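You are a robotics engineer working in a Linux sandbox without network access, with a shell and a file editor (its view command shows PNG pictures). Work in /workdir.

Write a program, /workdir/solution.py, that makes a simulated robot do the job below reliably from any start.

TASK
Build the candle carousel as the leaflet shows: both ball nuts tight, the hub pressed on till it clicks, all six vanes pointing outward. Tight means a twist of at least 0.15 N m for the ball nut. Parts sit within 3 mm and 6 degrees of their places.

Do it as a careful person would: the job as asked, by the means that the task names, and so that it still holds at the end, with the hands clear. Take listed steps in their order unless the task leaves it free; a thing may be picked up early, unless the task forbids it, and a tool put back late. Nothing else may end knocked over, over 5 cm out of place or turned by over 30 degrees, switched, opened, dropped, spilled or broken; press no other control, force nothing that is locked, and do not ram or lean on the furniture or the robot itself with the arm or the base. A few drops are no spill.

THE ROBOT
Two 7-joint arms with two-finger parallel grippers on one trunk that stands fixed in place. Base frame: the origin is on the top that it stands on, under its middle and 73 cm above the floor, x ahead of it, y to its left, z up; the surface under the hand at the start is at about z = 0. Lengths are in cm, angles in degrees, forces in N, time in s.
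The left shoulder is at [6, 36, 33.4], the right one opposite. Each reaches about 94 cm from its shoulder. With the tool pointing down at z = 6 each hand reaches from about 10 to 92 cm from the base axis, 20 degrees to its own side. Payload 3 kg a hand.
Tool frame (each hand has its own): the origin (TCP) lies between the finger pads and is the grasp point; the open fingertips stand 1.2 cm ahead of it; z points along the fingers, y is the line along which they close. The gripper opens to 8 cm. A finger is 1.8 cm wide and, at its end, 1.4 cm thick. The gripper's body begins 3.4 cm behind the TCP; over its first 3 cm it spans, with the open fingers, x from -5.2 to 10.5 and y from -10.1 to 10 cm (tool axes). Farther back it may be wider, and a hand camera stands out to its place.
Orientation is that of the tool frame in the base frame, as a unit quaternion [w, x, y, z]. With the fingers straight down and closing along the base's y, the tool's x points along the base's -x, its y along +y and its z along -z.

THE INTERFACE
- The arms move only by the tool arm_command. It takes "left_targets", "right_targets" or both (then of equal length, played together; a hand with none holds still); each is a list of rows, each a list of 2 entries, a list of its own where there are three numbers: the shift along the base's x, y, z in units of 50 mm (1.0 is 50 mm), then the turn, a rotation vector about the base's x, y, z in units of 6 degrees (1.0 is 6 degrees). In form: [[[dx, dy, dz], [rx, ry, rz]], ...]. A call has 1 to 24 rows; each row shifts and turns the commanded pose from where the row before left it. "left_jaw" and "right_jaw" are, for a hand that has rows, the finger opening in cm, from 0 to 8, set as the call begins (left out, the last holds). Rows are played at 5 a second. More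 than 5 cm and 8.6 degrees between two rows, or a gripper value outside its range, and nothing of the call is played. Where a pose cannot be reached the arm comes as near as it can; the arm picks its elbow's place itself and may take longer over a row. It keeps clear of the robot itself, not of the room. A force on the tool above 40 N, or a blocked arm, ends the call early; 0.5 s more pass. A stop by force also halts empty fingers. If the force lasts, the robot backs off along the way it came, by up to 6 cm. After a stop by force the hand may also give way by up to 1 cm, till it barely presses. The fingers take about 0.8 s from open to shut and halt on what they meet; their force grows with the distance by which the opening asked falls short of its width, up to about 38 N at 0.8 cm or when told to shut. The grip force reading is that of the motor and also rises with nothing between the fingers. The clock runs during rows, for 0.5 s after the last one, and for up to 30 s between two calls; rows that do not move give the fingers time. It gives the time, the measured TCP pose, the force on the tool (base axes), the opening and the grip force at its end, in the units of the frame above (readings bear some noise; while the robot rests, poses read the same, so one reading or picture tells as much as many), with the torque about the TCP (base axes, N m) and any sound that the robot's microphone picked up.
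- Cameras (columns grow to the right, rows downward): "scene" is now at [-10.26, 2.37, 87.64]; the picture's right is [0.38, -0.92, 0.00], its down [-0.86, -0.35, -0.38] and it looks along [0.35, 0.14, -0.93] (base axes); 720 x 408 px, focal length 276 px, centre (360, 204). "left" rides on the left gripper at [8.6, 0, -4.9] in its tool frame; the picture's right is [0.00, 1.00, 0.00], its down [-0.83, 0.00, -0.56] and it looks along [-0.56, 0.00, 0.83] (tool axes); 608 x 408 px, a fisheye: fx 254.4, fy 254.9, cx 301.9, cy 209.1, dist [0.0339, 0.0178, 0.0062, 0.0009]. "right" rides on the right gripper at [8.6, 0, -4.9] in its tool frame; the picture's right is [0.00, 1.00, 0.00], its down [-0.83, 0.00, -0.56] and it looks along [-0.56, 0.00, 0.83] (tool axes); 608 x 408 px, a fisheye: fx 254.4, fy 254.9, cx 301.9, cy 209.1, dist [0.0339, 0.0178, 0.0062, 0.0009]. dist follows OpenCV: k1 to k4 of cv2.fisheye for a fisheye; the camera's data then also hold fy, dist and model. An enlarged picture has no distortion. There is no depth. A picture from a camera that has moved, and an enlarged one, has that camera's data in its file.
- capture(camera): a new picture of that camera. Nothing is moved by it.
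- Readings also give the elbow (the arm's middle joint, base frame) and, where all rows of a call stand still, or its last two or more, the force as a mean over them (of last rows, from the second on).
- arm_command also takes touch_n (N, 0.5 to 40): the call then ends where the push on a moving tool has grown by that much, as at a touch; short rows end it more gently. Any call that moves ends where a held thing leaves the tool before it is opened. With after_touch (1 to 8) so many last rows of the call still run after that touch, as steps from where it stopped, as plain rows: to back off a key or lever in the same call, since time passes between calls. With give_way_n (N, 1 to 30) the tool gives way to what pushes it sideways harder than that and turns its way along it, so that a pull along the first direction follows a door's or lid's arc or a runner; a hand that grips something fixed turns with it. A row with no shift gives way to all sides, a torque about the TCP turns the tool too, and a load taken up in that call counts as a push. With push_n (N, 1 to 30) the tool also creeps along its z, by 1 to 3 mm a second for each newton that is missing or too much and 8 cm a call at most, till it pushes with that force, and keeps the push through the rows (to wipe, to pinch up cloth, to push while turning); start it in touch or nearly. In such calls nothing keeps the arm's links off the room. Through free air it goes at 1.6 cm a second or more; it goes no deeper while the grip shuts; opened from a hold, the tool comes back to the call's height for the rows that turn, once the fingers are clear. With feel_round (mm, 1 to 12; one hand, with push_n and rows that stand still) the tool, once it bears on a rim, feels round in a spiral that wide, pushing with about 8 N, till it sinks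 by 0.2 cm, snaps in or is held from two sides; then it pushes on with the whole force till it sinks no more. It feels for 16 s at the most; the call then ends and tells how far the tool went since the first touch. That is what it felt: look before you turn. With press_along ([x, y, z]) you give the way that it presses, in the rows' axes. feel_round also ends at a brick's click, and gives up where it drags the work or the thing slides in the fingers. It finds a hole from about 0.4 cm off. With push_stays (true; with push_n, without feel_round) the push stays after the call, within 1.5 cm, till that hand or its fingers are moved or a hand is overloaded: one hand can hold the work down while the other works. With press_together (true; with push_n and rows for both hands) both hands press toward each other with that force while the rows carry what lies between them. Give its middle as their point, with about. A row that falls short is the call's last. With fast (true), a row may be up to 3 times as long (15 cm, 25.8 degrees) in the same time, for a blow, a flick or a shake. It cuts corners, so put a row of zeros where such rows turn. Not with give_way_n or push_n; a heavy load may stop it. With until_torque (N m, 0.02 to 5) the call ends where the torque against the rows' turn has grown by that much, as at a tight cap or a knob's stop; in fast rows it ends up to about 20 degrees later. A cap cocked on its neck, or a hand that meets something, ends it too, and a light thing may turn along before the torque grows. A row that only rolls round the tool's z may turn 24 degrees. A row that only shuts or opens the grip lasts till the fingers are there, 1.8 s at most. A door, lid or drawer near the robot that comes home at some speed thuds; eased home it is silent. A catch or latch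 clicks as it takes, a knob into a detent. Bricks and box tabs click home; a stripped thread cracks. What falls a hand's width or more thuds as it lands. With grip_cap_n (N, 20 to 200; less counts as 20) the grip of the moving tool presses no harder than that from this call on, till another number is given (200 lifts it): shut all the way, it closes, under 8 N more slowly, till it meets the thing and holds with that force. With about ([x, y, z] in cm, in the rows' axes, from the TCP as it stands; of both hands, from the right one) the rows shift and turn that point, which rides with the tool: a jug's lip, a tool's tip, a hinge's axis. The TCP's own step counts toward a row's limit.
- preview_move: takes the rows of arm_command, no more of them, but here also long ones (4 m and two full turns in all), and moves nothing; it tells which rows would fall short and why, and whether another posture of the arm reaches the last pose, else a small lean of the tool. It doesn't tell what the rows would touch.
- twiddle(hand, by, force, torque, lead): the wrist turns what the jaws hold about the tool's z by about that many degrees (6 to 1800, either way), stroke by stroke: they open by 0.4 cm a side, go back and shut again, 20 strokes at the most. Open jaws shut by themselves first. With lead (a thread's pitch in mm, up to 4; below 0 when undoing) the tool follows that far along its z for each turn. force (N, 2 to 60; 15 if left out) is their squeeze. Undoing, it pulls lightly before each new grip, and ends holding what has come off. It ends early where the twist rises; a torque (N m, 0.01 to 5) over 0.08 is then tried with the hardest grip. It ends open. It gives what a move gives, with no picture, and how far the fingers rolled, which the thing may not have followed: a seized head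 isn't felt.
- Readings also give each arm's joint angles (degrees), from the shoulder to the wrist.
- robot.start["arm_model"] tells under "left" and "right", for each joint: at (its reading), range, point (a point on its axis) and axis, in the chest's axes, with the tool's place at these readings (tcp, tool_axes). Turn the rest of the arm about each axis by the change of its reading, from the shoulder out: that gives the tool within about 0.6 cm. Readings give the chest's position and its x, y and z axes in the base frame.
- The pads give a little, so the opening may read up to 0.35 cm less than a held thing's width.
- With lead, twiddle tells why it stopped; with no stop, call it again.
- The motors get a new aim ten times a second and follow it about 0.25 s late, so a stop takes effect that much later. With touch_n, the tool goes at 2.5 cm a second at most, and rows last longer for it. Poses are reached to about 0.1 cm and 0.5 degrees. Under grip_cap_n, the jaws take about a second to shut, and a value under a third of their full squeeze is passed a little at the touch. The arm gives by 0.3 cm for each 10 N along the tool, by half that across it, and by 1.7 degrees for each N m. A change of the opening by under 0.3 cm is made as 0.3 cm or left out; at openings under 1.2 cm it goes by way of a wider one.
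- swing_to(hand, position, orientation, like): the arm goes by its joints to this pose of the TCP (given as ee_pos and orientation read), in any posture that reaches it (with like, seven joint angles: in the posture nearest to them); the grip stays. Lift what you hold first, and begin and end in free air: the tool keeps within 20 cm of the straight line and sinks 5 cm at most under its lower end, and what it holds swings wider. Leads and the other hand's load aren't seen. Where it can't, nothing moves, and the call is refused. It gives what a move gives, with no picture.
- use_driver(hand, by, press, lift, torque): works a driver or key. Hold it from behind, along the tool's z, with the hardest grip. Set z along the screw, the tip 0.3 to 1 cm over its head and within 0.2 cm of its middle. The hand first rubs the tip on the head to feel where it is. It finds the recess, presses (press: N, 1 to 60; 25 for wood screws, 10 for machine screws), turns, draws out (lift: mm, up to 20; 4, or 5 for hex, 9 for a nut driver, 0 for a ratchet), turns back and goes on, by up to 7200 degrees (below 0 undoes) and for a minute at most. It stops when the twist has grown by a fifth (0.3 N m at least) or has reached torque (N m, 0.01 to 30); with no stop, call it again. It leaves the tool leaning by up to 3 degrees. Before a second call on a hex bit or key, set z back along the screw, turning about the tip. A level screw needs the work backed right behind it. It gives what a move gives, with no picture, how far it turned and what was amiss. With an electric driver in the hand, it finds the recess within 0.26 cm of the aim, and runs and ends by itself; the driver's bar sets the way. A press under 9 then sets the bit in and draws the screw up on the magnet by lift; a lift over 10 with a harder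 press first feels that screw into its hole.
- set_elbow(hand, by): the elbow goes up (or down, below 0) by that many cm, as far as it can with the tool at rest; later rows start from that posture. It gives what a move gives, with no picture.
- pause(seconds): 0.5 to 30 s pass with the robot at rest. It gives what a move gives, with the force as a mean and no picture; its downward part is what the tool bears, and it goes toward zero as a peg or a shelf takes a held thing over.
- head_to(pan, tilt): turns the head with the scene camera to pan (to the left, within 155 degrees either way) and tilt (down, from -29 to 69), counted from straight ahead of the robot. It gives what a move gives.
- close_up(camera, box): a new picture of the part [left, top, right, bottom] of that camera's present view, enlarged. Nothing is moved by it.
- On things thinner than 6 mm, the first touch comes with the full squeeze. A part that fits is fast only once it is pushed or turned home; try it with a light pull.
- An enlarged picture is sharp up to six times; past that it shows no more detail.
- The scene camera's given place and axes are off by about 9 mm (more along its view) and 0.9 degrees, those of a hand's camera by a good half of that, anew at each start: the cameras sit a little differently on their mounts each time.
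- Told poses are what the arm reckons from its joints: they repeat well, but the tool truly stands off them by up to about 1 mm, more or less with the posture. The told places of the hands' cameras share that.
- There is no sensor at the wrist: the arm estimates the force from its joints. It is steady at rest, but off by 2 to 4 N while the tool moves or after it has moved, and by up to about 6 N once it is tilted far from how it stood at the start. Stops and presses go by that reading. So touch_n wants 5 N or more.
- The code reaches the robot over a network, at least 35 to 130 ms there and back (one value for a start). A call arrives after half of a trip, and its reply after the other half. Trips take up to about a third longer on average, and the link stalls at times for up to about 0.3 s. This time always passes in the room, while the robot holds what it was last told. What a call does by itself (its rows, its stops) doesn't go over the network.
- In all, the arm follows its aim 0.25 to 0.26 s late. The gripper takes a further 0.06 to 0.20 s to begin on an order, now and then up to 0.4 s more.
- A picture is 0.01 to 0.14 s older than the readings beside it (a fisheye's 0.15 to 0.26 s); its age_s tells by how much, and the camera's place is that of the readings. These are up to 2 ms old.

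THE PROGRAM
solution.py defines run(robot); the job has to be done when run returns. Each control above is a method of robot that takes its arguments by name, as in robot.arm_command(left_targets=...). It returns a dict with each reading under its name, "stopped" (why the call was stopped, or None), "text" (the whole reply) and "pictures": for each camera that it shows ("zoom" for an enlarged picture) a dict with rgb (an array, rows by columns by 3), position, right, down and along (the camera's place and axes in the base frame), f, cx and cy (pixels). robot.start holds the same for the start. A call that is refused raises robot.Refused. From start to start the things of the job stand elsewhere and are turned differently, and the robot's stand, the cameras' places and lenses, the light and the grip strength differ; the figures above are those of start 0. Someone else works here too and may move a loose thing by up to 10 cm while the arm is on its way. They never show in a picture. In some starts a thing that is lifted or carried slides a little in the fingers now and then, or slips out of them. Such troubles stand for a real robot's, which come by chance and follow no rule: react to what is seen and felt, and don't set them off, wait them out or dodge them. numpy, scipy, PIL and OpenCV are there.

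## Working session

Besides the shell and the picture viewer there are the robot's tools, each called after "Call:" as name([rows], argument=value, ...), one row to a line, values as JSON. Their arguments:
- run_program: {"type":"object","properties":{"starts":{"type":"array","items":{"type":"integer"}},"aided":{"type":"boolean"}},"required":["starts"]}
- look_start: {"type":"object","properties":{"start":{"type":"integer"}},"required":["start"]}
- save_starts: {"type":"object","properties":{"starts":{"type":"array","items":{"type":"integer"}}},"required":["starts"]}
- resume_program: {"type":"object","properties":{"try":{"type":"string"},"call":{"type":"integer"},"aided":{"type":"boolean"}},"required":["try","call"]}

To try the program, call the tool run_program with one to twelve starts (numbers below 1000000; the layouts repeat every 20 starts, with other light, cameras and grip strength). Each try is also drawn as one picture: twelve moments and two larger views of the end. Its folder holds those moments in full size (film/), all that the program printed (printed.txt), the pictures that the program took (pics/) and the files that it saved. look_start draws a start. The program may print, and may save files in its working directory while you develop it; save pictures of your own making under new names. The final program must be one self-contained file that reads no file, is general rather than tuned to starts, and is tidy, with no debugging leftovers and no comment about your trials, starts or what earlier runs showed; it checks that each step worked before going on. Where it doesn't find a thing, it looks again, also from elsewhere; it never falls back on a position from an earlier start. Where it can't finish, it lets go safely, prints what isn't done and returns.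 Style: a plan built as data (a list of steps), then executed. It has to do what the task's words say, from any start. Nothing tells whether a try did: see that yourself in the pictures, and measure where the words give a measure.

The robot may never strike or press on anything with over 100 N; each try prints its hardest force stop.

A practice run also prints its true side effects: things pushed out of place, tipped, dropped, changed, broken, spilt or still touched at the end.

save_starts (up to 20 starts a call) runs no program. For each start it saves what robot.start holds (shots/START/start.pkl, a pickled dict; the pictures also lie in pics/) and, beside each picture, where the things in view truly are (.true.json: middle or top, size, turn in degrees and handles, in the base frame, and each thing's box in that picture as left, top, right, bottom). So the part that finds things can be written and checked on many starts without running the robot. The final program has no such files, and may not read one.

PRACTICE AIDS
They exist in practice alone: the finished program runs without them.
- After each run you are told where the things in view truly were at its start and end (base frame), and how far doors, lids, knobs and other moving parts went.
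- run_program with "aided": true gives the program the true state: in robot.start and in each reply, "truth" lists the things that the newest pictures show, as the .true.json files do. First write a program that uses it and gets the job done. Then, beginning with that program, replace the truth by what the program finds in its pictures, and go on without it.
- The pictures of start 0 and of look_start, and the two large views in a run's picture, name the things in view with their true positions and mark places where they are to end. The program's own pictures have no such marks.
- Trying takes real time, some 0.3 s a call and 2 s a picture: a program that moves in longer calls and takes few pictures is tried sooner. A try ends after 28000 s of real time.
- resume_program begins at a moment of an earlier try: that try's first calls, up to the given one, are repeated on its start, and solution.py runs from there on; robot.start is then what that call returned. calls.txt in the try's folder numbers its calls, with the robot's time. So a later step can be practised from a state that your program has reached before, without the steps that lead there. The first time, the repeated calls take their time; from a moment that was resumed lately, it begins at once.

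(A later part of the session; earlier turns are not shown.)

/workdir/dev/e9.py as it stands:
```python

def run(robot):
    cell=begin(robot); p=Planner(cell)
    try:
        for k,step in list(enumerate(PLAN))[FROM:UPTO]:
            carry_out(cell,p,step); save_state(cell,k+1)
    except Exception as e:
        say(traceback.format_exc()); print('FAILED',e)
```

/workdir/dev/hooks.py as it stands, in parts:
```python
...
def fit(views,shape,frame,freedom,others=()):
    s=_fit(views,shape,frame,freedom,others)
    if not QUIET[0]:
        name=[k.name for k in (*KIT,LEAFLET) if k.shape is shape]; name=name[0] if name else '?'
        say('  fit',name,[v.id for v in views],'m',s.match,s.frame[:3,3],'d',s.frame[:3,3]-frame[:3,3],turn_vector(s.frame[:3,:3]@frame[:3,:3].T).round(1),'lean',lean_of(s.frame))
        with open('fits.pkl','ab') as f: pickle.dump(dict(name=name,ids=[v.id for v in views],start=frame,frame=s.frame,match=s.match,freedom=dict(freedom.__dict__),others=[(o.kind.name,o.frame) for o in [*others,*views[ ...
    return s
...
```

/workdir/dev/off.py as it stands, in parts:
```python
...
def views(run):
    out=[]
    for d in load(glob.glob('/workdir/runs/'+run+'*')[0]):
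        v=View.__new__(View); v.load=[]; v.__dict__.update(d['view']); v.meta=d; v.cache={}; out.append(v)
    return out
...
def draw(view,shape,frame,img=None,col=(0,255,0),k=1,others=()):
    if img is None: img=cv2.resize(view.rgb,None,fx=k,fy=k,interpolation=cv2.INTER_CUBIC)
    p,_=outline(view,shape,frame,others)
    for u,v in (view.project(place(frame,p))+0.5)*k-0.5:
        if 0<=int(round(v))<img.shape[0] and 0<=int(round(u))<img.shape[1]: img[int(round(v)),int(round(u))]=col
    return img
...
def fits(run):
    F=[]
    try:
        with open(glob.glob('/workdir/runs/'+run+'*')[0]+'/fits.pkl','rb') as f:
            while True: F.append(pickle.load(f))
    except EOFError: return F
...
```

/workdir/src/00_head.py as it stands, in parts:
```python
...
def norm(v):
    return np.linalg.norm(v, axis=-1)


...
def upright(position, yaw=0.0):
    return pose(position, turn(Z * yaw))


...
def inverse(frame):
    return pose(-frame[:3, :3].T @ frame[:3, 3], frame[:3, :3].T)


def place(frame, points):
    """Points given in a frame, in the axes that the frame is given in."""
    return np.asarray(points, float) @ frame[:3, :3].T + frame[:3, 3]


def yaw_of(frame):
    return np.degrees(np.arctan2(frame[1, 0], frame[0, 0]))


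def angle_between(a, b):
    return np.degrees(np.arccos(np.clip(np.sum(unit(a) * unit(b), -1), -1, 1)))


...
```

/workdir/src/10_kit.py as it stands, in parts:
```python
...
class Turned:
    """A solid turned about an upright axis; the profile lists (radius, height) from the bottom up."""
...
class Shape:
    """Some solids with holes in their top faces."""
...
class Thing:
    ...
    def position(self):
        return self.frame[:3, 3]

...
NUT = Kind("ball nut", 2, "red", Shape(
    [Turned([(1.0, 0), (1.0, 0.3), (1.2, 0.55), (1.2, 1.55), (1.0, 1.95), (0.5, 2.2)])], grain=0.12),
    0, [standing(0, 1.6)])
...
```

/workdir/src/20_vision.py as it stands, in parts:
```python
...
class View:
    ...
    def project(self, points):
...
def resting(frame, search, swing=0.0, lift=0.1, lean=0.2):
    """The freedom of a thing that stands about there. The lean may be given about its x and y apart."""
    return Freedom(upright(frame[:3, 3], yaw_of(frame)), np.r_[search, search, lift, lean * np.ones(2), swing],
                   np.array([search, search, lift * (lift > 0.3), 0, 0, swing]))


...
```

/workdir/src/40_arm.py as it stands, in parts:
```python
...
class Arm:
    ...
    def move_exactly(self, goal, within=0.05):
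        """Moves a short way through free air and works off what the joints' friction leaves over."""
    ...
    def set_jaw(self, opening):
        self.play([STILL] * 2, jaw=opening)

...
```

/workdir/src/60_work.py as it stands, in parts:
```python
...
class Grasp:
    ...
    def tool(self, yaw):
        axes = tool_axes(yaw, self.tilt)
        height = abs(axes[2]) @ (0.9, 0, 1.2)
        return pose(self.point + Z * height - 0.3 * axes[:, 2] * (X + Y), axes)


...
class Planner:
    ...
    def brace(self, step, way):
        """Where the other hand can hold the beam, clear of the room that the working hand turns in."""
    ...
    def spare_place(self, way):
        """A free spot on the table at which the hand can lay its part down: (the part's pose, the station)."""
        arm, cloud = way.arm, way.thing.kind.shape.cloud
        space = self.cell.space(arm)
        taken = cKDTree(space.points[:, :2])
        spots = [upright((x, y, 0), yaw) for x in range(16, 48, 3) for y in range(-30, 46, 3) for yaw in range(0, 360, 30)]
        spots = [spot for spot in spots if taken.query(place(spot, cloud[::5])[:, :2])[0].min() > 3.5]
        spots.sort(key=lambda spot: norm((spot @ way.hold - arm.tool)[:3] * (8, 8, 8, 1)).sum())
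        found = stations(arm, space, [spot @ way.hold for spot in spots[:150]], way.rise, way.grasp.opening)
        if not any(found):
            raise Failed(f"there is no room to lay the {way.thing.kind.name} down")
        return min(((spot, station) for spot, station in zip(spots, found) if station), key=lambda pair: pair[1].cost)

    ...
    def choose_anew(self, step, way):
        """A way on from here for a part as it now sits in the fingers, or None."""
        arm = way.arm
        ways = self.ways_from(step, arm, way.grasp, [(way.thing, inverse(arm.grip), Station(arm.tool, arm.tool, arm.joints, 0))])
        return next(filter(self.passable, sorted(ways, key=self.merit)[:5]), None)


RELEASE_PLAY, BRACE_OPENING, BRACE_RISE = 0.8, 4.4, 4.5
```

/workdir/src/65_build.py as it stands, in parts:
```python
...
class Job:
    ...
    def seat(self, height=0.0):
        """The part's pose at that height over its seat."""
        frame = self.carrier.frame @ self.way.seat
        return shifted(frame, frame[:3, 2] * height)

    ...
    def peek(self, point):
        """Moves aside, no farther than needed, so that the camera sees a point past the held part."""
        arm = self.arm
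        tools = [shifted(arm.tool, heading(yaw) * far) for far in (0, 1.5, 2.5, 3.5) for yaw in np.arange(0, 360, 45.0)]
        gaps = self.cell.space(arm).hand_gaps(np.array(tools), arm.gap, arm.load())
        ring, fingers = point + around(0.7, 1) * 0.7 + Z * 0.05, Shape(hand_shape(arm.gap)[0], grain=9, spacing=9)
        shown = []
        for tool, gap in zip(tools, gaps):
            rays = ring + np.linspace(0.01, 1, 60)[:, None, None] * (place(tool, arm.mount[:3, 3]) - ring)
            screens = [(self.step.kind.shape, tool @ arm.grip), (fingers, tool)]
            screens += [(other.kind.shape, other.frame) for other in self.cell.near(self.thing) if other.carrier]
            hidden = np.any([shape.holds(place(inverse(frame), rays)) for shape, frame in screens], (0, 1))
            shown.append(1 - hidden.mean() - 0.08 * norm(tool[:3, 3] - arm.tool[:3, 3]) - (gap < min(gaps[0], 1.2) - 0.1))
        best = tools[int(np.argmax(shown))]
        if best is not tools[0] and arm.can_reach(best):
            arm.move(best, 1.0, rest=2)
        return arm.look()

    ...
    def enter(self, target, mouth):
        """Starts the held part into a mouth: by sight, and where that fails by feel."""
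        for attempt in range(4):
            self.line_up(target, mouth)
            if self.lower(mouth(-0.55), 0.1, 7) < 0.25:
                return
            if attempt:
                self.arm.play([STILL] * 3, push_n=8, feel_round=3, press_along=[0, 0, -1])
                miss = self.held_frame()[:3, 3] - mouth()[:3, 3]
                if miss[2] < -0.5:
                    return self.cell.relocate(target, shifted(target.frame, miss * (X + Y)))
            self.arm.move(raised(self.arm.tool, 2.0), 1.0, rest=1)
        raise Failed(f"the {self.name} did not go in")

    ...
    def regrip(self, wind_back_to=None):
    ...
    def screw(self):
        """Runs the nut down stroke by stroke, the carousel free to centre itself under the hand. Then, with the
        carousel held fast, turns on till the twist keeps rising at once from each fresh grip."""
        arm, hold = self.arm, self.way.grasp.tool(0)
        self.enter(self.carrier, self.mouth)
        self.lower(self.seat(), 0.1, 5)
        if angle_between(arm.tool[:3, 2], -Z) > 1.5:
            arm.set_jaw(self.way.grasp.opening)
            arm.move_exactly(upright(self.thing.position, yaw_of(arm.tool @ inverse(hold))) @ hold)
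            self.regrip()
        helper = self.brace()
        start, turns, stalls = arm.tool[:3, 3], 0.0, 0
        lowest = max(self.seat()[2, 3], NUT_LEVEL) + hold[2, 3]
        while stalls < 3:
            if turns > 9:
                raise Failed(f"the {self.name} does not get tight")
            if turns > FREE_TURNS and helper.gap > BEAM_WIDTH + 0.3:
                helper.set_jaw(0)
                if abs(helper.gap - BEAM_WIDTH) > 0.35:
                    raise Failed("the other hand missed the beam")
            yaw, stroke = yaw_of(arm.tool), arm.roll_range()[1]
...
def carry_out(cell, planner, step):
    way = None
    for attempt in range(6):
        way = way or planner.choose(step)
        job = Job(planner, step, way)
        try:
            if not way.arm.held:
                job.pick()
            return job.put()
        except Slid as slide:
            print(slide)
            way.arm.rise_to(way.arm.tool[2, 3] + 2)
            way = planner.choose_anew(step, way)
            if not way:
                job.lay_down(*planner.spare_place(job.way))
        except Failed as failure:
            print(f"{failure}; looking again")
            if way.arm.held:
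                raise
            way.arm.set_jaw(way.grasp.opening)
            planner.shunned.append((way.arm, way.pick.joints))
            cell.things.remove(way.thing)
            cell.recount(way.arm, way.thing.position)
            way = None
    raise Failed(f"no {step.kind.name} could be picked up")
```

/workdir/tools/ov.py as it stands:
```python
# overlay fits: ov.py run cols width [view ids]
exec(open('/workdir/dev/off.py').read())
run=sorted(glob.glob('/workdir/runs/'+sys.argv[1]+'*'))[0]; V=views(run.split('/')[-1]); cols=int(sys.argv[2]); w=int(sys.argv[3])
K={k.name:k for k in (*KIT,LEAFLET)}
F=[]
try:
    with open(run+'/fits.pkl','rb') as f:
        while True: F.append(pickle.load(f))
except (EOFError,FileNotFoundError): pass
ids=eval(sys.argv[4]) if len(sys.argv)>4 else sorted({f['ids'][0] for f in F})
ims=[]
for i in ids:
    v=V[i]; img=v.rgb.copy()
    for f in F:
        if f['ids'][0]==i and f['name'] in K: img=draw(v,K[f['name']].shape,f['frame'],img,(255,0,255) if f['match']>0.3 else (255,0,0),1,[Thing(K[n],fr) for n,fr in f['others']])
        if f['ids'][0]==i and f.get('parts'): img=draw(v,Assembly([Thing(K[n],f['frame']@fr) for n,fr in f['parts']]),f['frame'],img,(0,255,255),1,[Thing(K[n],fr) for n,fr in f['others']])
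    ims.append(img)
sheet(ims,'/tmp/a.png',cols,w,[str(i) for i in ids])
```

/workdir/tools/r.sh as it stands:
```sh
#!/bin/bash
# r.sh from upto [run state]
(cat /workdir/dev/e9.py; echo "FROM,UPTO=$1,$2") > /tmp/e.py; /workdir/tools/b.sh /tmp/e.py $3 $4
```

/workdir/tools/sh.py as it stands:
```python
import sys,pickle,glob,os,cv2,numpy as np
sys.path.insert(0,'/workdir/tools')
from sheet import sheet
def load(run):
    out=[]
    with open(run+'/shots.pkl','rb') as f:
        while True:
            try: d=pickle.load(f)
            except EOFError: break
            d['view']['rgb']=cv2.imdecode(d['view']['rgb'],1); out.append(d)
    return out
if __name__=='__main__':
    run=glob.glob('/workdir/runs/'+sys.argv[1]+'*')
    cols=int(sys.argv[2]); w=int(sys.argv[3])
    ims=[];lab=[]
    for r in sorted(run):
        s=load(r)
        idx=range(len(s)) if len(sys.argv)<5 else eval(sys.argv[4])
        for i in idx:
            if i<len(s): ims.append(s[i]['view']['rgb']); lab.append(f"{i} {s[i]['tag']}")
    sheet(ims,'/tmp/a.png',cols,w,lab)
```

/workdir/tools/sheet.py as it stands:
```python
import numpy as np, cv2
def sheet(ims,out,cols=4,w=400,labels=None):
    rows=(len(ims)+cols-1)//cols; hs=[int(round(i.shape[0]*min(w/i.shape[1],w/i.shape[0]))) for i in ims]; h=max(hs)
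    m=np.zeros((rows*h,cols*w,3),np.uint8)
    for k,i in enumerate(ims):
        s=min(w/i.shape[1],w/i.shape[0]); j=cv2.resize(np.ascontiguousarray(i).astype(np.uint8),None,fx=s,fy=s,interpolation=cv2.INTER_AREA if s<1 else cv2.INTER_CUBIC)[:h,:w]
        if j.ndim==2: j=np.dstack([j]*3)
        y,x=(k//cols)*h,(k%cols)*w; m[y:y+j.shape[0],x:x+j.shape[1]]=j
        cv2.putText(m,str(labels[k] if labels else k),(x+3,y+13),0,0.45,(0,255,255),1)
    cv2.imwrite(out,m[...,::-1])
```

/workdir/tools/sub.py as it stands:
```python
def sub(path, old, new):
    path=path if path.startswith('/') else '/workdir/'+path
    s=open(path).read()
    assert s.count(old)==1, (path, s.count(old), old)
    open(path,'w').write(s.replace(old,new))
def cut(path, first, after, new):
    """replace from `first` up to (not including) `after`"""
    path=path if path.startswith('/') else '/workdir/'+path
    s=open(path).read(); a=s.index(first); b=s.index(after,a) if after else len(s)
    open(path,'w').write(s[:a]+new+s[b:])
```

```bash
cd /workdir; sed -n 14,70p runs/033*/log.txt | cut -c1-230; python3 tools/ov.py 033 4 330 '[2,3,4,5,6,7,8,9]'
```

```text
  fit ball nut [2] m 0.59 [ 33.1  -29.71   3.61] d [-0.   -0.03 -0.01] [ 0.   0.2 -0. ] lean 0.23
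  fit ball nut [2] m 0.37 [ 33.48 -29.68   3.43] d [ 0.38  0.   -0.19] [-0.6 -5.5  0. ] lean 5.58
  REFUSED swing_to it found no way there; nothing moved [ 11.   8.  21. 149.  96.   4. -94.] [-10.2, 19.3, 32.3, 148.5, 144.8, -17.9, -125.7]
  #503 swing r 0  t 763.1 [ 41.58 -26.01   7.99] F [-3.  -1.2 -2.2] g 2.46  
  #504 swing r 0  t 764.4 [ 46.03 -18.08  12.2 ] F [-1.9  1.  -1.4] g 2.46  
  #505 swing r 0  t 766.4 [40.32 -3.21 20.38] F [-0.6 -0.9  0.1] g 2.46  
  #506 swing r 0  t 768.3 [30.8  -2.39 25.29] F [-0.7  1.6  0.2] g 2.46  
  #507 swing r 0  t 769.4 [30.86 -2.31 18.79] F [-1.9  1.3  3.4] g 2.46  
  fit ball nut [3] m 0.58 [30.9  -2.32 16.6 ] d [ 0.01  0.02 -0.02] [ 0.  0. -0.] lean 0.45
  fit ball nut [3] m 0.84 [30.92 -2.   16.69] d [0.04 0.35 0.07] [22.3 -2.2 -0. ] lean 21.96
  #511 arm_c r 1  t 771.7 [30.82 -2.42 20.78] F [-1.7  0.4 -2.3] g 2.46  
  #512 swing r 0  t 773.6 [31.05 -1.97 18.65] F [ 0.7  1.2 -1.1] g 2.46  
  #515 arm_c r 4  t 776.3 [32.53 -1.97 18.69] F [-2.6  3.9 -0.5] g 2.46  
  fit ball nut [4] m 0.82 [32.29 -2.38 16.61] d [ 0.01  0.   -0.01] [ 0.1 -0.   0. ] lean 0.13
  fit ball nut [4] m 0.9 [32.35 -2.27 16.75] d [0.07 0.11 0.13] [ 9.5 -6.8  0. ] lean 11.69
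  #518 arm_c r 1  t 777.5 [32.5  -2.02 20.67] F [-0.9  2.7 -0.3] g 2.46  
  #519 swing r 0  t 779.6 [31.53 -2.67 18.45] F [-2.   2.7  1.6] g 2.46  
  #522 arm_c r 4  t 782.3 [33.01 -2.6  18.4 ] F [-1.9  1.4  0.9] g 2.46  
  fit ball nut [5] m 0.88 [32.31 -2.38 16.57] d [-0.01 -0.01 -0.  ] [ 0. -0. -0.] lean 0.22
  fit ball nut [5] m 0.9 [32.35 -2.39 16.63] d [ 0.03 -0.02  0.06] [-1.4 -3.9 -0. ] lean 4.12
  fit foot [5] m 0.81 [31.64  5.61 -0.02] d [0.04 0.21 0.07] [-0.1 -0.1 -0.7] lean 0.07
  #524 arm_c r 2  t 783.8 [31.48 -2.34 18.11] F [1.6 0.  1.2] g 2.46  
  #525 arm_c r 5  t 785.4 [31.49 -2.4  17.07] F [ 0.1 -0.6  3.3] g 2.46  
  fit ball nut [6] m 0.66 [30.79 -2.17 15.24] d [0. 0. 0.] [ 0. -0. -0.] lean 0.26
  fit ball nut [6] m 0.59 [30.79 -2.17 15.26] d [0.01 0.   0.02] [-0.  -0.5 -0. ] lean 0.48
  fit foot [6, 5] m 0.84 [31.65  5.61 -0.  ] d [0.   0.   0.02] [-0.  -0.1 -0.1] lean 0.15
  #527 arm_c r 3  t 787.2 [31.58 -2.36 16.99] F [ 1.1 -3.3 10.3] g 2.46  
  #528 arm_c r 3  t 788.4 [31.56 -2.31 16.96] F [ 2.8 -3.6  9.6] g 2.46  
  #529 arm_c r 3  t 789.6 [31.49 -2.31 16.95] F [ 3.6 -0.4 10.6] g 2.45  
  #530 arm_c r 10 {'touch_n': 7} t 791.2 [31.26 -2.36 16.24] F [0.7 1.1 2.4] g 2.45 in row 5 (right hand): the force on the tool changed by as much as was a 
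  #531 arm_c r 3  t 792.5 [31.11 -2.31 18.28] F [-1.   0.4 -0.3] g 2.45  
  #533 arm_c r 5  t 794.2 [33.62 -2.33 18.27] F [-3.1  0.6  2. ] g 2.45  
  fit ball nut [7] m 0.91 [33.05 -2.16 16.44] d [ 0.13 -0.05  0.01] [ 0.1  0.  -0. ] lean 0.16
  fit ball nut [7] m 0.95 [33.03 -2.16 16.48] d [ 0.12 -0.05  0.04] [0.5 0.6 0. ] lean 0.82
  fit foot [7] m 0.8 [31.49  5.55  0.03] d [-0.14 -0.06  0.03] [ 0.  -0.3 -0.9] lean 0.25
  #535 arm_c r 3  t 796.0 [30.96 -2.35 18.09] F [-1.9 -1.1  1. ] g 2.45  
  #536 arm_c r 5  t 797.6 [30.97 -2.36 17.06] F [-1.8  0.1  1.9] g 2.45  
  fit ball nut [8] m 0.54 [30.43 -2.15 15.25] d [0.01 0.02 0.02] [0.2 0.2 0. ] lean 0.25
  fit ball nut [8] m 0.67 [30.36 -2.14 15.45] d [-0.06  0.04  0.22] [ 0.8  1.1 -0. ] lean 1.1
  fit foot [8, 7] m 0.85 [31.49  5.57  0.05] d [0.   0.01 0.01] [-0.  -0.1 -0. ] lean 0.38
  #538 arm_c r 3  t 799.3 [31.06 -2.33 16.77] F [-0.7  0.6  6.4] g 2.45  
  #539 arm_c r 3  t 800.5 [30.87 -2.41 16.51] F [1.  0.9 1.9] g 2.45  
  #540 arm_c r 3  t 801.8 [30.86 -2.28 16.61] F [-0.3  0.2  1.9] g 2.45  
  #541 arm_c r 8 {'touch_n': 7} t 803.4 [30.86 -2.33 16.25] F [-0.6  1.4  3.4] g 2.45 in row 5 (right hand): the force on the tool changed by as much as was a 
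  #542 arm_c r 3 {'push_n': 8, 'feel_round': 3, 'press_along': [0, 0, -1]} t 820.5 [30.97 -2.62 15.95] F [2.4 1.5 9.1] g 2.37  
  #543 arm_c r 3  t 821.8 [30.81 -2.69 17.77] F [-0.9  0.7 -5. ] g 2.39  
  #545 arm_c r 4  t 823.4 [31.88 -3.79 17.69] F [-1.2  3.2 -3.6] g 2.39  
  fit ball nut [9] m 0.92 [31.36 -3.65 16.04] d [ 0.06 -0.05 -0.02] [-0.1 -0.1  0. ] lean 0.47
  fit ball nut [9] m 0.93 [31.44 -3.69 16.01] d [ 0.14 -0.1  -0.06] [-1.9 -4.1 -0. ] lean 4.82
  fit foot [9] m 0.15 [31.18  5.44  0.09] d [-0.26 -0.13  0.05] [ 0.  -0.  -1.2] lean 0.02
Traceback (most recent call last):
  File "solution.py", line 1948, in run
    carry_out(cell,p,step); save_state(cell,k+1)
    ~~~~~~~~~^^^^^^^^^^^^^
  File "solution.py", line 1791, in carry_out
    return job.put()
           ~~~~~~~^^
```

View /tmp/a.png

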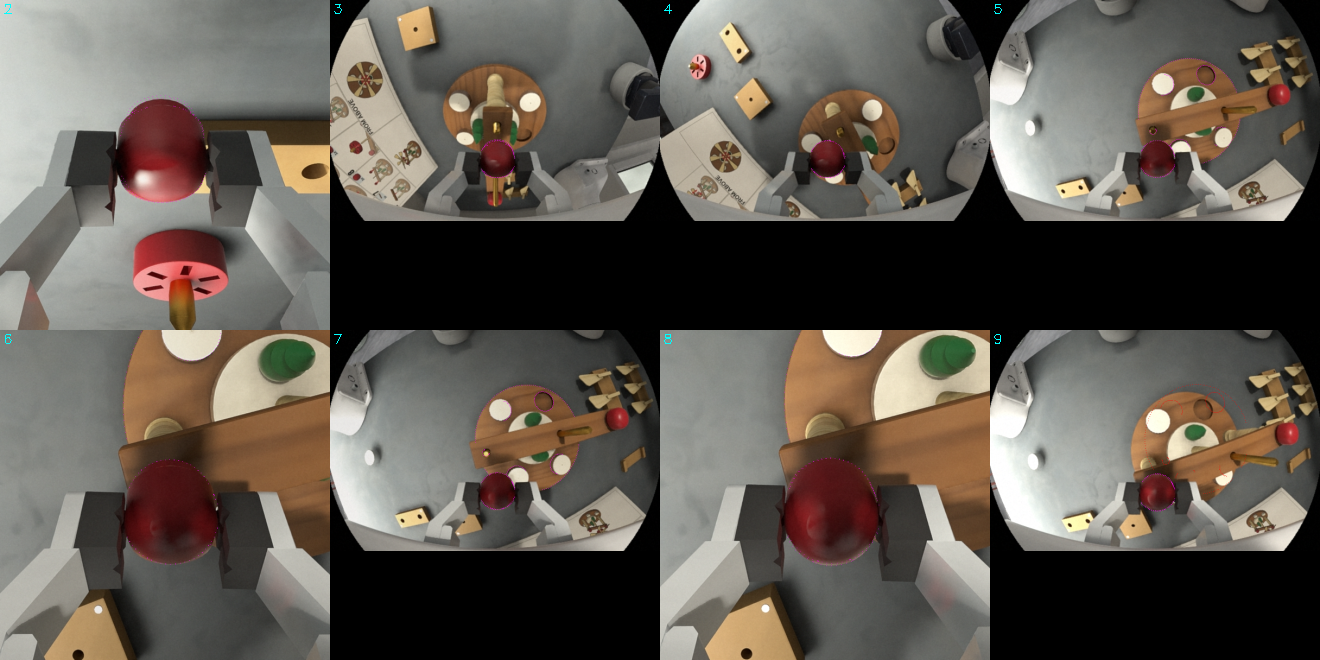

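```bash
cd /workdir; cat dev/off.py; cat tools/ov.py
```

```text
import sys,glob,json,pickle,time
sys.path.insert(0,'/workdir/tools')
from sh import load
from sheet import sheet
for f in sorted(glob.glob('/workdir/src/*.py')): exec(compile(open(f).read(),f,'exec'))
np.set_printoptions(precision=2,suppress=True,linewidth=170)
def views(run):
    out=[]
    for d in load(glob.glob('/workdir/runs/'+run+'*')[0]):
        v=View.__new__(View); v.load=[]; v.__dict__.update(d['view']); v.meta=d; v.cache={}; out.append(v)
    return out
def truth(n):
    f=glob.glob(f'/workdir/shots/{n%20}/**/*scene.true.json',recursive=True)[0]
    return json.load(open(f))
def draw(view,shape,frame,img=None,col=(0,255,0),k=1,others=()):
    if img is None: img=cv2.resize(view.rgb,None,fx=k,fy=k,interpolation=cv2.INTER_CUBIC)
    p,_=outline(view,shape,frame,others)
    for u,v in (view.project(place(frame,p))+0.5)*k-0.5:
        if 0<=int(round(v))<img.shape[0] and 0<=int(round(u))<img.shape[1]: img[int(round(v)),int(round(u))]=col
    return img
def cal11(n,tags=('wide',)):
    CAL=pickle.load(open('/tmp/cal11.pkl','rb')); V=[v for v in views(f'011_start{n}') if v.meta['tag'] in tags]
    for v in V:
        v.camera=v.told@CAL[n,v.meta['side']][0]
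        if v.dist is not None: v.grey=table_grey(v)
    return V
def flat_rgb(v,z,xs=(0,72),ys=(-58,64),g=0.2):
    P=np.stack(np.meshgrid(np.arange(xs[1],xs[0],-g),np.arange(ys[1],ys[0],-g),[z],indexing='ij'),-1)[:,:,0]
    return v.sample(v.rgb,v.project(P))*v.shows(P)[...,None]
def ray(v,px):
    d=(np.array(px,float)-v.centre)/v.focal; r=norm(d)
    if v.dist is not None:
        th=r
        for _ in range(20): th=r/np.polyval([*v.dist[::-1],1],th**2)
        loc=np.r_[d/r*np.sin(th),np.cos(th)]
    else: loc=unit(np.r_[d,1])
    return v.camera[:3,:3]@loc
def onz(v,px,z=0):
    d=ray(v,px); return v.eye+d*(z-v.eye[2])/d[2]
def tri(*obs):
    A=np.zeros((3,3));b=np.zeros(3)
    for v,px in obs:
        d=ray(v,px);M=np.eye(3)-np.outer(d,d);A+=M;b+=M@v.eye
    return np.linalg.solve(A,b)
def fits(run):
    F=[]
    try:
        with open(glob.glob('/workdir/runs/'+run+'*')[0]+'/fits.pkl','rb') as f:
            while True: F.append(pickle.load(f))
    except EOFError: return F
def dimfit(vs,shape,frame,free=(1,1,1,0,0,0,1,1,0),others=(),reaches=(10,8,6,4,3,2)):
    """pose + radial %, vertical %, y-extra %"""
    from scipy.optimize import least_squares
    free=np.array(free,bool); x=np.zeros(9)
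    def W(x,p): return place(pose(frame[:3,3]+x[:3],turn(x[3:6])@frame[:3,:3]),p*(1+np.array([x[6],x[6]+x[8],x[7]])/100))
    for reach in reaches:
        fd=[]
        for v in vs:
            p,t=outline(v,shape,pose(frame[:3,3]+x[:3],turn(x[3:6])@frame[:3,:3]),others)
            if len(p)>5: fd.append((v,p,*nearest_edges(v,W(x,p),t@frame[:3,:3].T,reach if v.dist is None else min(reach,3))))
        def res(z):
            y=x.copy(); y[free]=z
            return np.concatenate([np.sum((v.project(W(y,p))-px)*n,1)*np.sqrt(w) for v,p,px,n,w in fd])
        r=least_squares(res,x[free],loss='cauchy',f_scale=reach/5); x[free]=r.x
    return frame[:3,3]+x[:3],x[3:6],x[6:],np.median(abs(r.fun))
def getcell(run,state):
    class R: Refused=Exception
    d=pickle.load(open(glob.glob(f'/workdir/runs/{run}*/state_{state}.pkl')[0],'rb'))
    src=open('/workdir/dev/hooks.py').read(); ns=dict(globals(),NCALL=[0]); exec(src[src.index('def restore'):src.index('def begin')],ns)
    return ns['restore'](R(),d)
# overlay fits: ov.py run cols width [view ids]
exec(open('/workdir/dev/off.py').read())
run=sorted(glob.glob('/workdir/runs/'+sys.argv[1]+'*'))[0]; V=views(run.split('/')[-1]); cols=int(sys.argv[2]); w=int(sys.argv[3])
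K={k.name:k for k in (*KIT,LEAFLET)}
F=[]
try:
    with open(run+'/fits.pkl','rb') as f:
        while True: F.append(pickle.load(f))
except (EOFError,FileNotFoundError): pass
ids=eval(sys.argv[4]) if len(sys.argv)>4 else sorted({f['ids'][0] for f in F})
ims=[]
for i in ids:
    v=V[i]; img=v.rgb.copy()
    for f in F:
        if f['ids'][0]==i and f['name'] in K: img=draw(v,K[f['name']].shape,f['frame'],img,(255,0,255) if f['match']>0.3 else (255,0,0),1,[Thing(K[n],fr) for n,fr in f['others']])
        if f['ids'][0]==i and f.get('parts'): img=draw(v,Assembly([Thing(K[n],f['frame']@fr) for n,fr in f['parts']]),f['frame'],img,(0,255,255),1,[Thing(K[n],fr) for n,fr in f['others']])
    ims.append(img)
sheet(ims,'/tmp/a.png',cols,w,[str(i) for i in ids])
```

```bash
cd /workdir; cat > /tmp/n.py <<'EOF'
exec(open('/workdir/dev/off.py').read())
# extract the nut's silhouette (red mask) in zoom views, back-project to a profile
V=views('032'); F=fits('032')
ims=[]
for i in (1,2):
    f=[f for f in F if f['ids'][0]==i and f['name']=='ball nut'][0]; v=V[i]
    print(v.rgb.shape, v.eye, f['frame'][:3,3], v.meta['tool'][:3,3])
    c=v.project(place(f['frame'],Z*1.1)).astype(int)
    g=(np.clip(v.rgb/255.,0,1)**0.55*255).astype(np.uint8); v.rgb=g
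    im=draw(v,NUT.shape,f['frame'],None,(0,255,0),2)
    ims.append(im[max(0,2*c[1]-260):2*c[1]+260,2*c[0]-260:2*c[0]+260])
cv2.imwrite('/tmp/a.png',np.hstack([cv2.resize(i,(520,520)) for i in ims])[...,::-1])
EOF
python3 /tmp/n.py
```

```text
(608, 608, 3) [ 25.08 -30.02   7.52] [ 33.05 -29.68   0.07] [ 33.1  -29.76   2.55]
(608, 608, 3) [ 25.01 -29.95  10.75] [ 32.97 -29.7    3.62] [ 33.03 -29.68   5.78]
```

View /tmp/a.png

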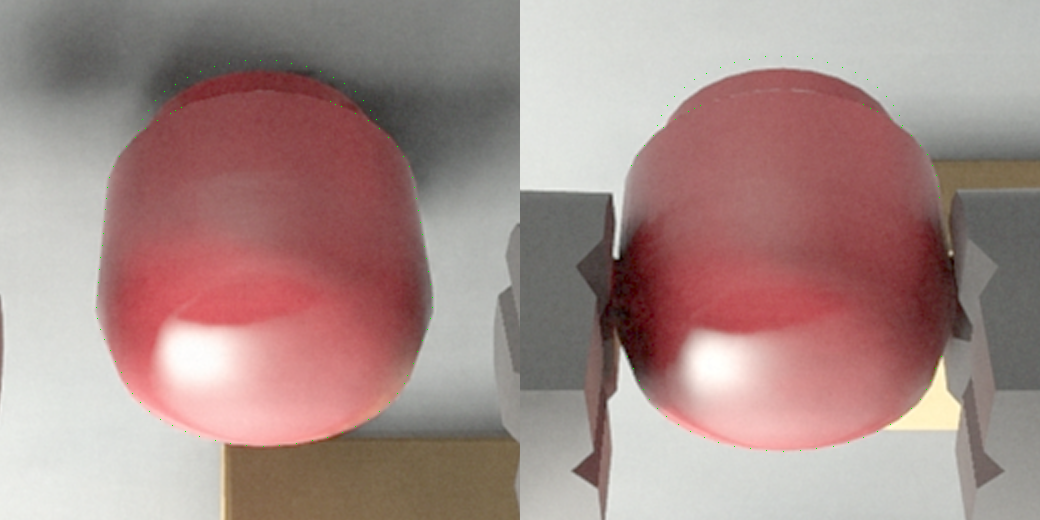

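```bash
cd /workdir; cat > /tmp/n.py <<'EOF'
exec(open('/workdir/dev/off.py').read())
from scipy.optimize import minimize
obs=[]
for run in ('032','022','023','024'):
    try: V=views(run); F=fits(run)
    except Exception as e: continue
    seen=set()
    for f in F:
        if f['name']=='ball nut' and V[f['ids'][0]].dist is None and f['ids'][0] not in seen and f['ids'][0]<=2:
            seen.add(f['ids'][0]); obs.append((V[f['ids'][0]],f['frame'])); print(run,f['ids'],f['match'],f['frame'][:3,3])
def mk(p): 
    r0,h0,r1,h1,R,h2,r3,h3,r4,h4=p
    return Shape([Turned([(r0,0),(r0,h0),(r1,h0+0.02),(R,h1),(R,h2),(r3,h3),(r4,h4)],)],grain=0.12)
def score(p):
    sh=mk(p); return [fit([v],sh,fr,resting(fr,0.15,0,0.1,0.2)) for v,fr in obs]
p=np.array([0.9,0.3,1.0,0.55,1.2,1.55,1.0,1.95,0.5,2.2]); best=np.mean([s.match for s in score(p)]); print(best)
for step in (0.08,0.04,0.02):
  for rep in range(2):
    for k in range(10):
        for sgn in (1,-1):
            q=p.copy(); q[k]+=sgn*step
            if q[2]<q[0] or q[3]<q[1]+0.05: continue
            m=np.mean([s.match for s in score(q)])
            if m>best: best,p=m,q; break
  print(step,best,p)
S=score(p); print([(round(s.match,2),s.frame[:3,3]-fr[:3,3]) for s,(v,fr) in zip(S,obs)])
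EOF
timeout 560 python3 /tmp/n.py
```

```text
032 [1, 0] 0.72155714 [ 33.05 -29.68   0.07]
032 [2] 0.58182025 [ 32.97 -29.7    3.62]
0.8397057
0.08 0.8470407 [0.9  0.38 1.   0.55 1.2  1.55 1.   1.95 0.5  2.2 ]
0.04 0.8470407 [0.9  0.38 1.   0.55 1.2  1.55 1.   1.95 0.5  2.2 ]
0.02 0.85101813 [0.9  0.38 1.   0.55 1.2  1.57 1.   1.95 0.5  2.2 ]
[(np.float32(0.88), array([-0.02,  0.  ,  0.02])), (np.float32(0.82), array([ 0., -0.,  0.]))]
```

```bash
cd /workdir; cat > /tmp/p.py <<'EOF'
import sys; sys.path.insert(0,'/workdir/tools')
from sub import sub, cut
W='src/60_work.py'; B='src/65_build.py'
sub('src/10_kit.py','[(1.0, 0), (1.0, 0.3), (1.2, 0.55), (1.2, 1.55), (1.0, 1.95), (0.5, 2.2)]','[(0.9, 0), (0.9, 0.36), (1.0, 0.38), (1.2, 0.55), (1.2, 1.57), (1.0, 1.95), (0.5, 2.2)]')
sub(W,'''        arm, cloud = way.arm, way.thing.kind.shape.cloud
''','''        arm, cloud, hold = way.arm, way.thing.kind.shape.cloud, inverse(way.arm.grip)
''')
sub(W,'norm((spot @ way.hold - arm.tool)','norm((spot @ hold - arm.tool)')
sub(W,'[spot @ way.hold for spot in spots[:150]]','[spot @ hold for spot in spots[:150]]')
sub(B,'way = planner.choose_anew(step, way)','way = planner.choose_anew(step, way) if step.finish == "rest" else None')
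sub(B,'''        if angle_between(arm.tool[:3, 2], -Z) > 1.5:
            arm.set_jaw(self.way.grasp.opening)
            arm.move_exactly(upright(self.thing.position, yaw_of(arm.tool @ inverse(hold))) @ hold)
            self.regrip()
''','''        arm.set_jaw(self.way.grasp.opening)
        arm.move_exactly(upright(np.r_[self.seat()[:2, 3], self.thing.position[2]], yaw_of(arm.tool @ inverse(hold))) @ hold)
''')
sub(B,'''        helper = self.brace()
        start, turns''','''        helper = self.brace()
        self.regrip()
        start, turns''')
sub(B,'if miss[2] < -0.5:','if miss[2] < -0.3:')
sub(B,'''        arm = self.arm
        arm.set_jaw(self.way.grasp.width + RELEASE_PLAY)
        if wind_back_to''','''        arm = self.arm
        if arm.gap < self.way.grasp.width + 0.35:
            arm.set_jaw(self.way.grasp.width + RELEASE_PLAY)
        if wind_back_to''')
EOF
python3 /tmp/p.py; tools/r.sh 11 13 029 11
```

```text
/workdir/runs/029_start3/state_11.pkl call 486
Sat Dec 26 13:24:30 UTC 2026
```

Call:
resume_program(try="029_start3", call=486)

```text
start 3: the program ran to its end; ended at 904 s after 128 calls; force stops 1, the hardest at 40 N; side effects: none; picture: runs/034_start3/film.png
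truly, at the start (base frame, cm): carousel foot middle [31.6, 5.5, 7.4], turned -97.0 degrees; tall tealight middle [21.9, -10.1, 1.0], turned -84.0 degrees; tall tealight middle [15.1, -13.7, 1.0], turned -111.0 degrees; tall tealight middle [17.4, -22.4, 1.0], turned -119.0 degrees; tall tealight middle [22.1, -30.4, 1.0], turned -79.0 degrees; turntable with spindle middle [42.5, -13.0, 9.3], turned -90.0 degrees; turned tree middle [39.0, -22.7, 3.5], turned -90.0 degrees; turned pillar middle [33.6, -10.8, 5.3], turned -100.0 degrees; turned tree middle [39.0, -28.3, 3.5], turned -90.0 degrees; turned pillar middle [28.9, -15.9, 5.3], turned -77.0 degrees; cross beam middle [42.0, 30.3, 0.5], turned -82.0 degrees; wooden vane middle [24.5, 39.9, 1.9], turned -90.0 degrees; wooden vane middle [29.7, 39.9, 1.9], turned -90.0 degrees; wooden vane middle [34.9, 39.9, 1.9], turned -90.0 degrees; wooden vane middle [24.5, 25.9, 1.9], turned -90.0 degrees; wooden vane middle [29.7, 25.9, 1.9], turned -90.0 degrees
truly, at the end (base frame, cm): carousel foot middle [31.7, 5.6, 7.4], turned -96.0 degrees; tall tealight middle [38.4, 9.2, 2.2], turned -75.0 degrees; tall tealight middle [37.5, 0.6, 2.2], turned 32.0 degrees; tall tealight middle [25.1, 1.9, 2.2], turned -140.0 degrees; tall tealight middle [22.1, -30.4, 1.0], turned -79.0 degrees; turntable with spindle middle [31.7, 5.6, 9.5], turned -100.0 degrees; turned tree middle [28.9, 6.1, 5.7], turned 125.0 degrees; turned pillar middle [30.8, -2.2, 7.3], turned -106.0 degrees; turned tree middle [34.6, 5.1, 5.7], turned -40.0 degrees; turned pillar middle [32.6, 13.4, 7.2], turned -97.0 degrees; cross beam middle [31.7, 5.6, 13.0], turned 83.0 degrees; wooden vane middle [24.5, 39.9, 1.9], turned -90.0 degrees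; wooden vane middle [29.7, 39.9, 1.9], turned -90.0 degrees; wooden vane middle [34.9, 39.9, 1.9], turned -90.0 degrees; wooden vane middle [24.5, 25.9, 1.9], turned -90.0 degrees; wooden vane middle [29.7, 25.9, 1.9], turned -90.0 degrees
the ball nut has slid in the fingers
the ball nut has slid in the fingers
the hand met something on its way to the ball nut; looking again
the hand met something on its way to the ball nut; looking again
the hand met something on its way to the ball nut; looking again
the hand met something on its way to the ball nut; looking again
FAILED no ball nut could be picked up
```

```bash
cd /workdir; sed -n 14,100p runs/034*/log.txt | grep -v swing | cut -c1-200; python3 tools/ov.py 034 4 330 '[2,3,4,5,6,7,8,9]'
```

```text
  fit ball nut [2] m 0.82 [ 32.97 -29.75   3.63] d [-0.04 -0.02 -0.  ] [-0.   0.2 -0. ] lean 0.22
  fit ball nut [2] m 0.58 [ 33.19 -29.73   3.64] d [ 0.18  0.   -0.  ] [ -0.  -15.4   0. ] lean 15.44
  fit ball nut [3] m 0.81 [30.82 -2.37 16.56] d [ 0.01  0.01 -0.01] [ 0. -0. -0.] lean 0.32
  fit ball nut [3] m 0.88 [30.84 -2.23 16.57] d [ 0.03  0.16 -0.01] [11.  -1.2 -0. ] lean 10.97
  #511 arm_c r 1  t 771.9 [30.79 -2.37 20.83] F [-0.7  0.7 -1.4] g 2.46  
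  #515 arm_c r 12 {'touch_n': 7} t 780.6 [43.24 -5.81  2.46] F [-1.6  1.  -0.7] g 2.46 in row 12 (right hand): the force on the tool changed by as much as was  
  #516 arm_c r 2 {'right_jaw': 3.8} t 782.2 [43.24 -5.8   2.46] F [-1.6  0.9 -0.5] g 3.77  
  #517 arm_c r 5  t 783.9 [43.2  -5.86  5.95] F [-0.4  0.2 -1.4] g 3.77  
  fit ball nut [4] m 0.97 [43.14 -6.04  0.19] d [ 0.14 -0.04  0.19] [ 0.  0. -0.] lean 0.01
WAY ball nut [43.14 -6.04  0.19] right tilt 0.0 yaws -150 -141 cost 0.1 0.0 0.01 [  39.   20.    0.  141.    0.   19. -171.] [  54.   -8.   -1.  152.    0.   36. -166.] cpu 0.73
  #519 arm_c r 2 {'right_jaw': 3.8} t 785.8 [43.19 -5.86  5.94] F [-0.4  0.1 -1.2] g 3.77  
  fit ball nut [5] m 0.96 [43.49 -5.79  0.18] d [ 0.35  0.26 -0.01] [0. 0. 0.] lean 0.02
  #526 arm_c r 1  t 795.6 [43.47 -5.81  5.93] F [-2.7  0.6 -0.7] g 3.77  
  #527 arm_c r 9 {'touch_n': 8} t 798.0 [43.5  -5.76  2.5 ] F [-0.7  1.1  1.3] g 3.77  
  fit ball nut [6, 5] m 0.75 [43.46 -5.78  0.05] d [-0.03  0.01 -0.13] [0. 0. 0.] lean 0.05
  #529 arm_c r 3  t 799.4 [43.42 -5.78  2.29] F [-0.8  1.6  1.3] g 3.77  
  #530 arm_c r 2 {'right_jaw': 0.0} t 800.8 [43.42 -5.78  2.3 ] F [-0.9  1.5  1.6] g 2.46  
  #531 arm_c r 5  t 802.4 [43.44 -5.82  5.78] F [-0.6  1.3 -0.5] g 2.46  
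  fit ball nut [7] m 0.71 [43.48 -5.75  3.54] d [0.02 0.05 0.02] [ 0. -0. -0.] lean 0.06
  fit ball nut [7] m 0.58 [43.33 -5.86  3.57] d [-0.14 -0.06  0.04] [-7.3 13.   0. ] lean 14.91
  fit ball nut [8] m 0.81 [30.85 -2.35 16.54] d [-0.02  0.   -0.01] [ 0. -0. -0.] lean 0.06
  fit ball nut [8] m 0.92 [30.74 -2.44 16.55] d [-0.14 -0.09 -0.01] [-7.1  8.5  0. ] lean 11.06
  #538 arm_c r 1  t 808.2 [30.8  -2.35 20.79] F [-0.3 -0.1 -1.6] g 2.46  
  #542 arm_c r 12 {'touch_n': 7} t 815.5 [ 39.73 -15.23   4.19] F [-1.6  1.1  0.5] g 2.46 in row 7 (right hand): the force on the tool changed by as much as was a 
  #543 arm_c r 2 {'right_jaw': 3.8} t 816.8 [ 39.73 -15.23   4.19] F [-1.6  1.1  0.7] g 3.77  
  #544 arm_c r 5  t 818.4 [ 39.7  -15.22   7.72] F [-1.4  0.9 -1.1] g 3.77  
  fit ball nut [9] m 0.46 [ 39.16 -15.84   0.17] d [-0.84 -0.84  0.17] [-0. -0.  0.] lean 0.01
WAY ball nut [ 39.16 -15.84   0.17] right tilt 0.0 yaws 75 84 cost 0.09 0.0 0.0 [ 31.  12.  -0. 157.   0.  11. -44.] [ 54.  -8.  -1. 152.   0.  36. -31.] cpu 0.52
  #546 arm_c r 2 {'right_jaw': 3.8} t 820.1 [ 39.7  -15.22   7.72] F [-1.4  0.9 -1.1] g 3.77  
  fit ball nut [10] m 0.3 [ 40.09 -15.22   0.04] d [ 0.93  0.62 -0.13] [ 0. -0.  0.] lean 0.02
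  #552 arm_c r 1  t 827.1 [ 40.1  -15.2    5.72] F [-0.9 -0.9  0.7] g 3.77  
  #553 arm_c r 9 {'touch_n': 8} t 829.2 [ 40.09 -15.24   3.03] F [-1.5  0.4  0.4] g 3.77 in row 8 (right hand): the force on the tool changed by as much as was a 
  #554 arm_c r 2 {'right_jaw': 3.8} t 830.2 [ 40.09 -15.24   3.03] F [-1.1  0.4  0.3] g 3.77  
  #556 arm_c r 10  t 833.0 [ 40.05 -15.28  22.09] F [ 1.1 -0.2 -0.1] g 3.77  
  fit hub [12, 11] m 0.44 [ 49.52 -26.23   0.  ] d [0.83 0.58 0.01] [-0.  0.  0.] lean 0.01
  fit tealight [12, 11] m 0.73 [ 22.19 -30.36   0.04] d [ 0.05  0.03 -0.  ] [-0.  0. -0.] lean 0.02
  found [('ball nut', 40.1, -15.0, 0.1, 0, 0)]
WAY ball nut [ 40.12 -15.04   0.11] right tilt 0.0 yaws 45 84 cost 0.08 0.0 0.0 [ 32.  13.  -0. 155.  -0.  12. -13.] [ 54.  -8.  -1. 152.   0.  36. -31.] cpu 0.62
  #563 arm_c r 2 {'right_jaw': 3.8} t 842.5 [ 39.5  -16.44  35.37] F [-0.6  0.5 -1.9] g 3.77  
  fit ball nut [13] m 0.47 [ 40.87 -14.47   0.18] d [0.75 0.56 0.07] [0. 0. 0.] lean 0.02
  #569 arm_c r 1  t 848.3 [ 40.83 -14.48   5.84] F [-1.6  0.   0.6] g 3.77  
  #570 arm_c r 9 {'touch_n': 8} t 850.5 [ 40.93 -14.44   3.06] F [-2.2 -0.1  1.5] g 3.77 in row 8 (right hand): the force on the tool changed by as much as was a 
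  #571 arm_c r 2 {'right_jaw': 3.8} t 851.5 [ 40.93 -14.44   3.06] F [-2.1 -0.1  1.2] g 3.77  
  #573 arm_c r 10  t 854.2 [ 40.89 -14.48  21.92] F [-1.6 -0.8  0. ] g 3.77  
  fit hub [15, 14] m 0.39 [ 48.42 -26.79  -0.02] d [-0.27  0.03 -0.01] [-0. -0. -0.] lean 0.01
  fit tealight [15, 14] m 0.73 [ 22.18 -30.36   0.03] d [ 0.04  0.03 -0.  ] [-0.  0.  0.] lean 0.02
  found [('hub', 49.8, -28.1, 0.0, -8, 0)]
  found [('ball nut', 40.1, -15.1, 0.1, 0, 0)]
WAY ball nut [ 40.1  -15.08   0.1 ] right tilt 0.0 yaws 105 129 cost 0.09 0.0 0.01 [ 32.  13.  -0. 155.  -0.  12. -73.] [ 54.  -8.  -1. 152.   0.  36. -76.] cpu 0.56
  #580 arm_c r 2 {'right_jaw': 3.8} t 864.4 [ 40.32 -15.63  35.34] F [0.1 0.5 0.6] g 3.77  
  fit ball nut [16] m 0.44 [ 39.42 -14.12   0.16] d [-0.68  0.96  0.06] [ 0. -0. -0.] lean 0.03
  #586 arm_c r 1  t 870.2 [ 39.37 -14.12   5.8 ] F [-0.9 -1.8 -2. ] g 3.77  
  #587 arm_c r 9 {'touch_n': 8} t 872.3 [ 39.46 -14.19   3.07] F [-2.4 -0.3 -0.3] g 3.77 in row 8 (right hand): the force on the tool passed its limit at 40 N (t 
  #588 arm_c r 2 {'right_jaw': 3.8} t 873.3 [ 39.46 -14.18   3.08] F [-2.4 -0.3 -0.2] g 3.77  
  #590 arm_c r 10  t 876.0 [ 39.44 -14.19  21.96] F [-0.9  0.5 -0.5] g 3.77  
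  fit tealight [18, 17] m 0.76 [ 22.17 -30.35   0.05] d [0.03 0.04 0.01] [-0.  0. -0.] lean 0.03
  fit hub [18, 17] m 0.67 [ 49.71 -28.1    0.04] d [-0.04  0.02  0.01] [-0. -0.  0.] lean 0.04
  found [('ball nut', 40.1, -15.0, 0.1, 0, 0)]
WAY ball nut [ 40.11 -15.04   0.1 ] right tilt 0.0 yaws 15 39 cost 0.09 0.0 0.01 [ 32.  13.  -0. 155.  -0.  12.  17.] [ 54.  -8.  -1. 152.   0.  36.  14.] cpu 0.57
  #597 arm_c r 2 {'right_jaw': 3.8} t 886.2 [ 38.87 -15.33  35.34] F [-2.8  1.5 -2. ] g 3.77  
```

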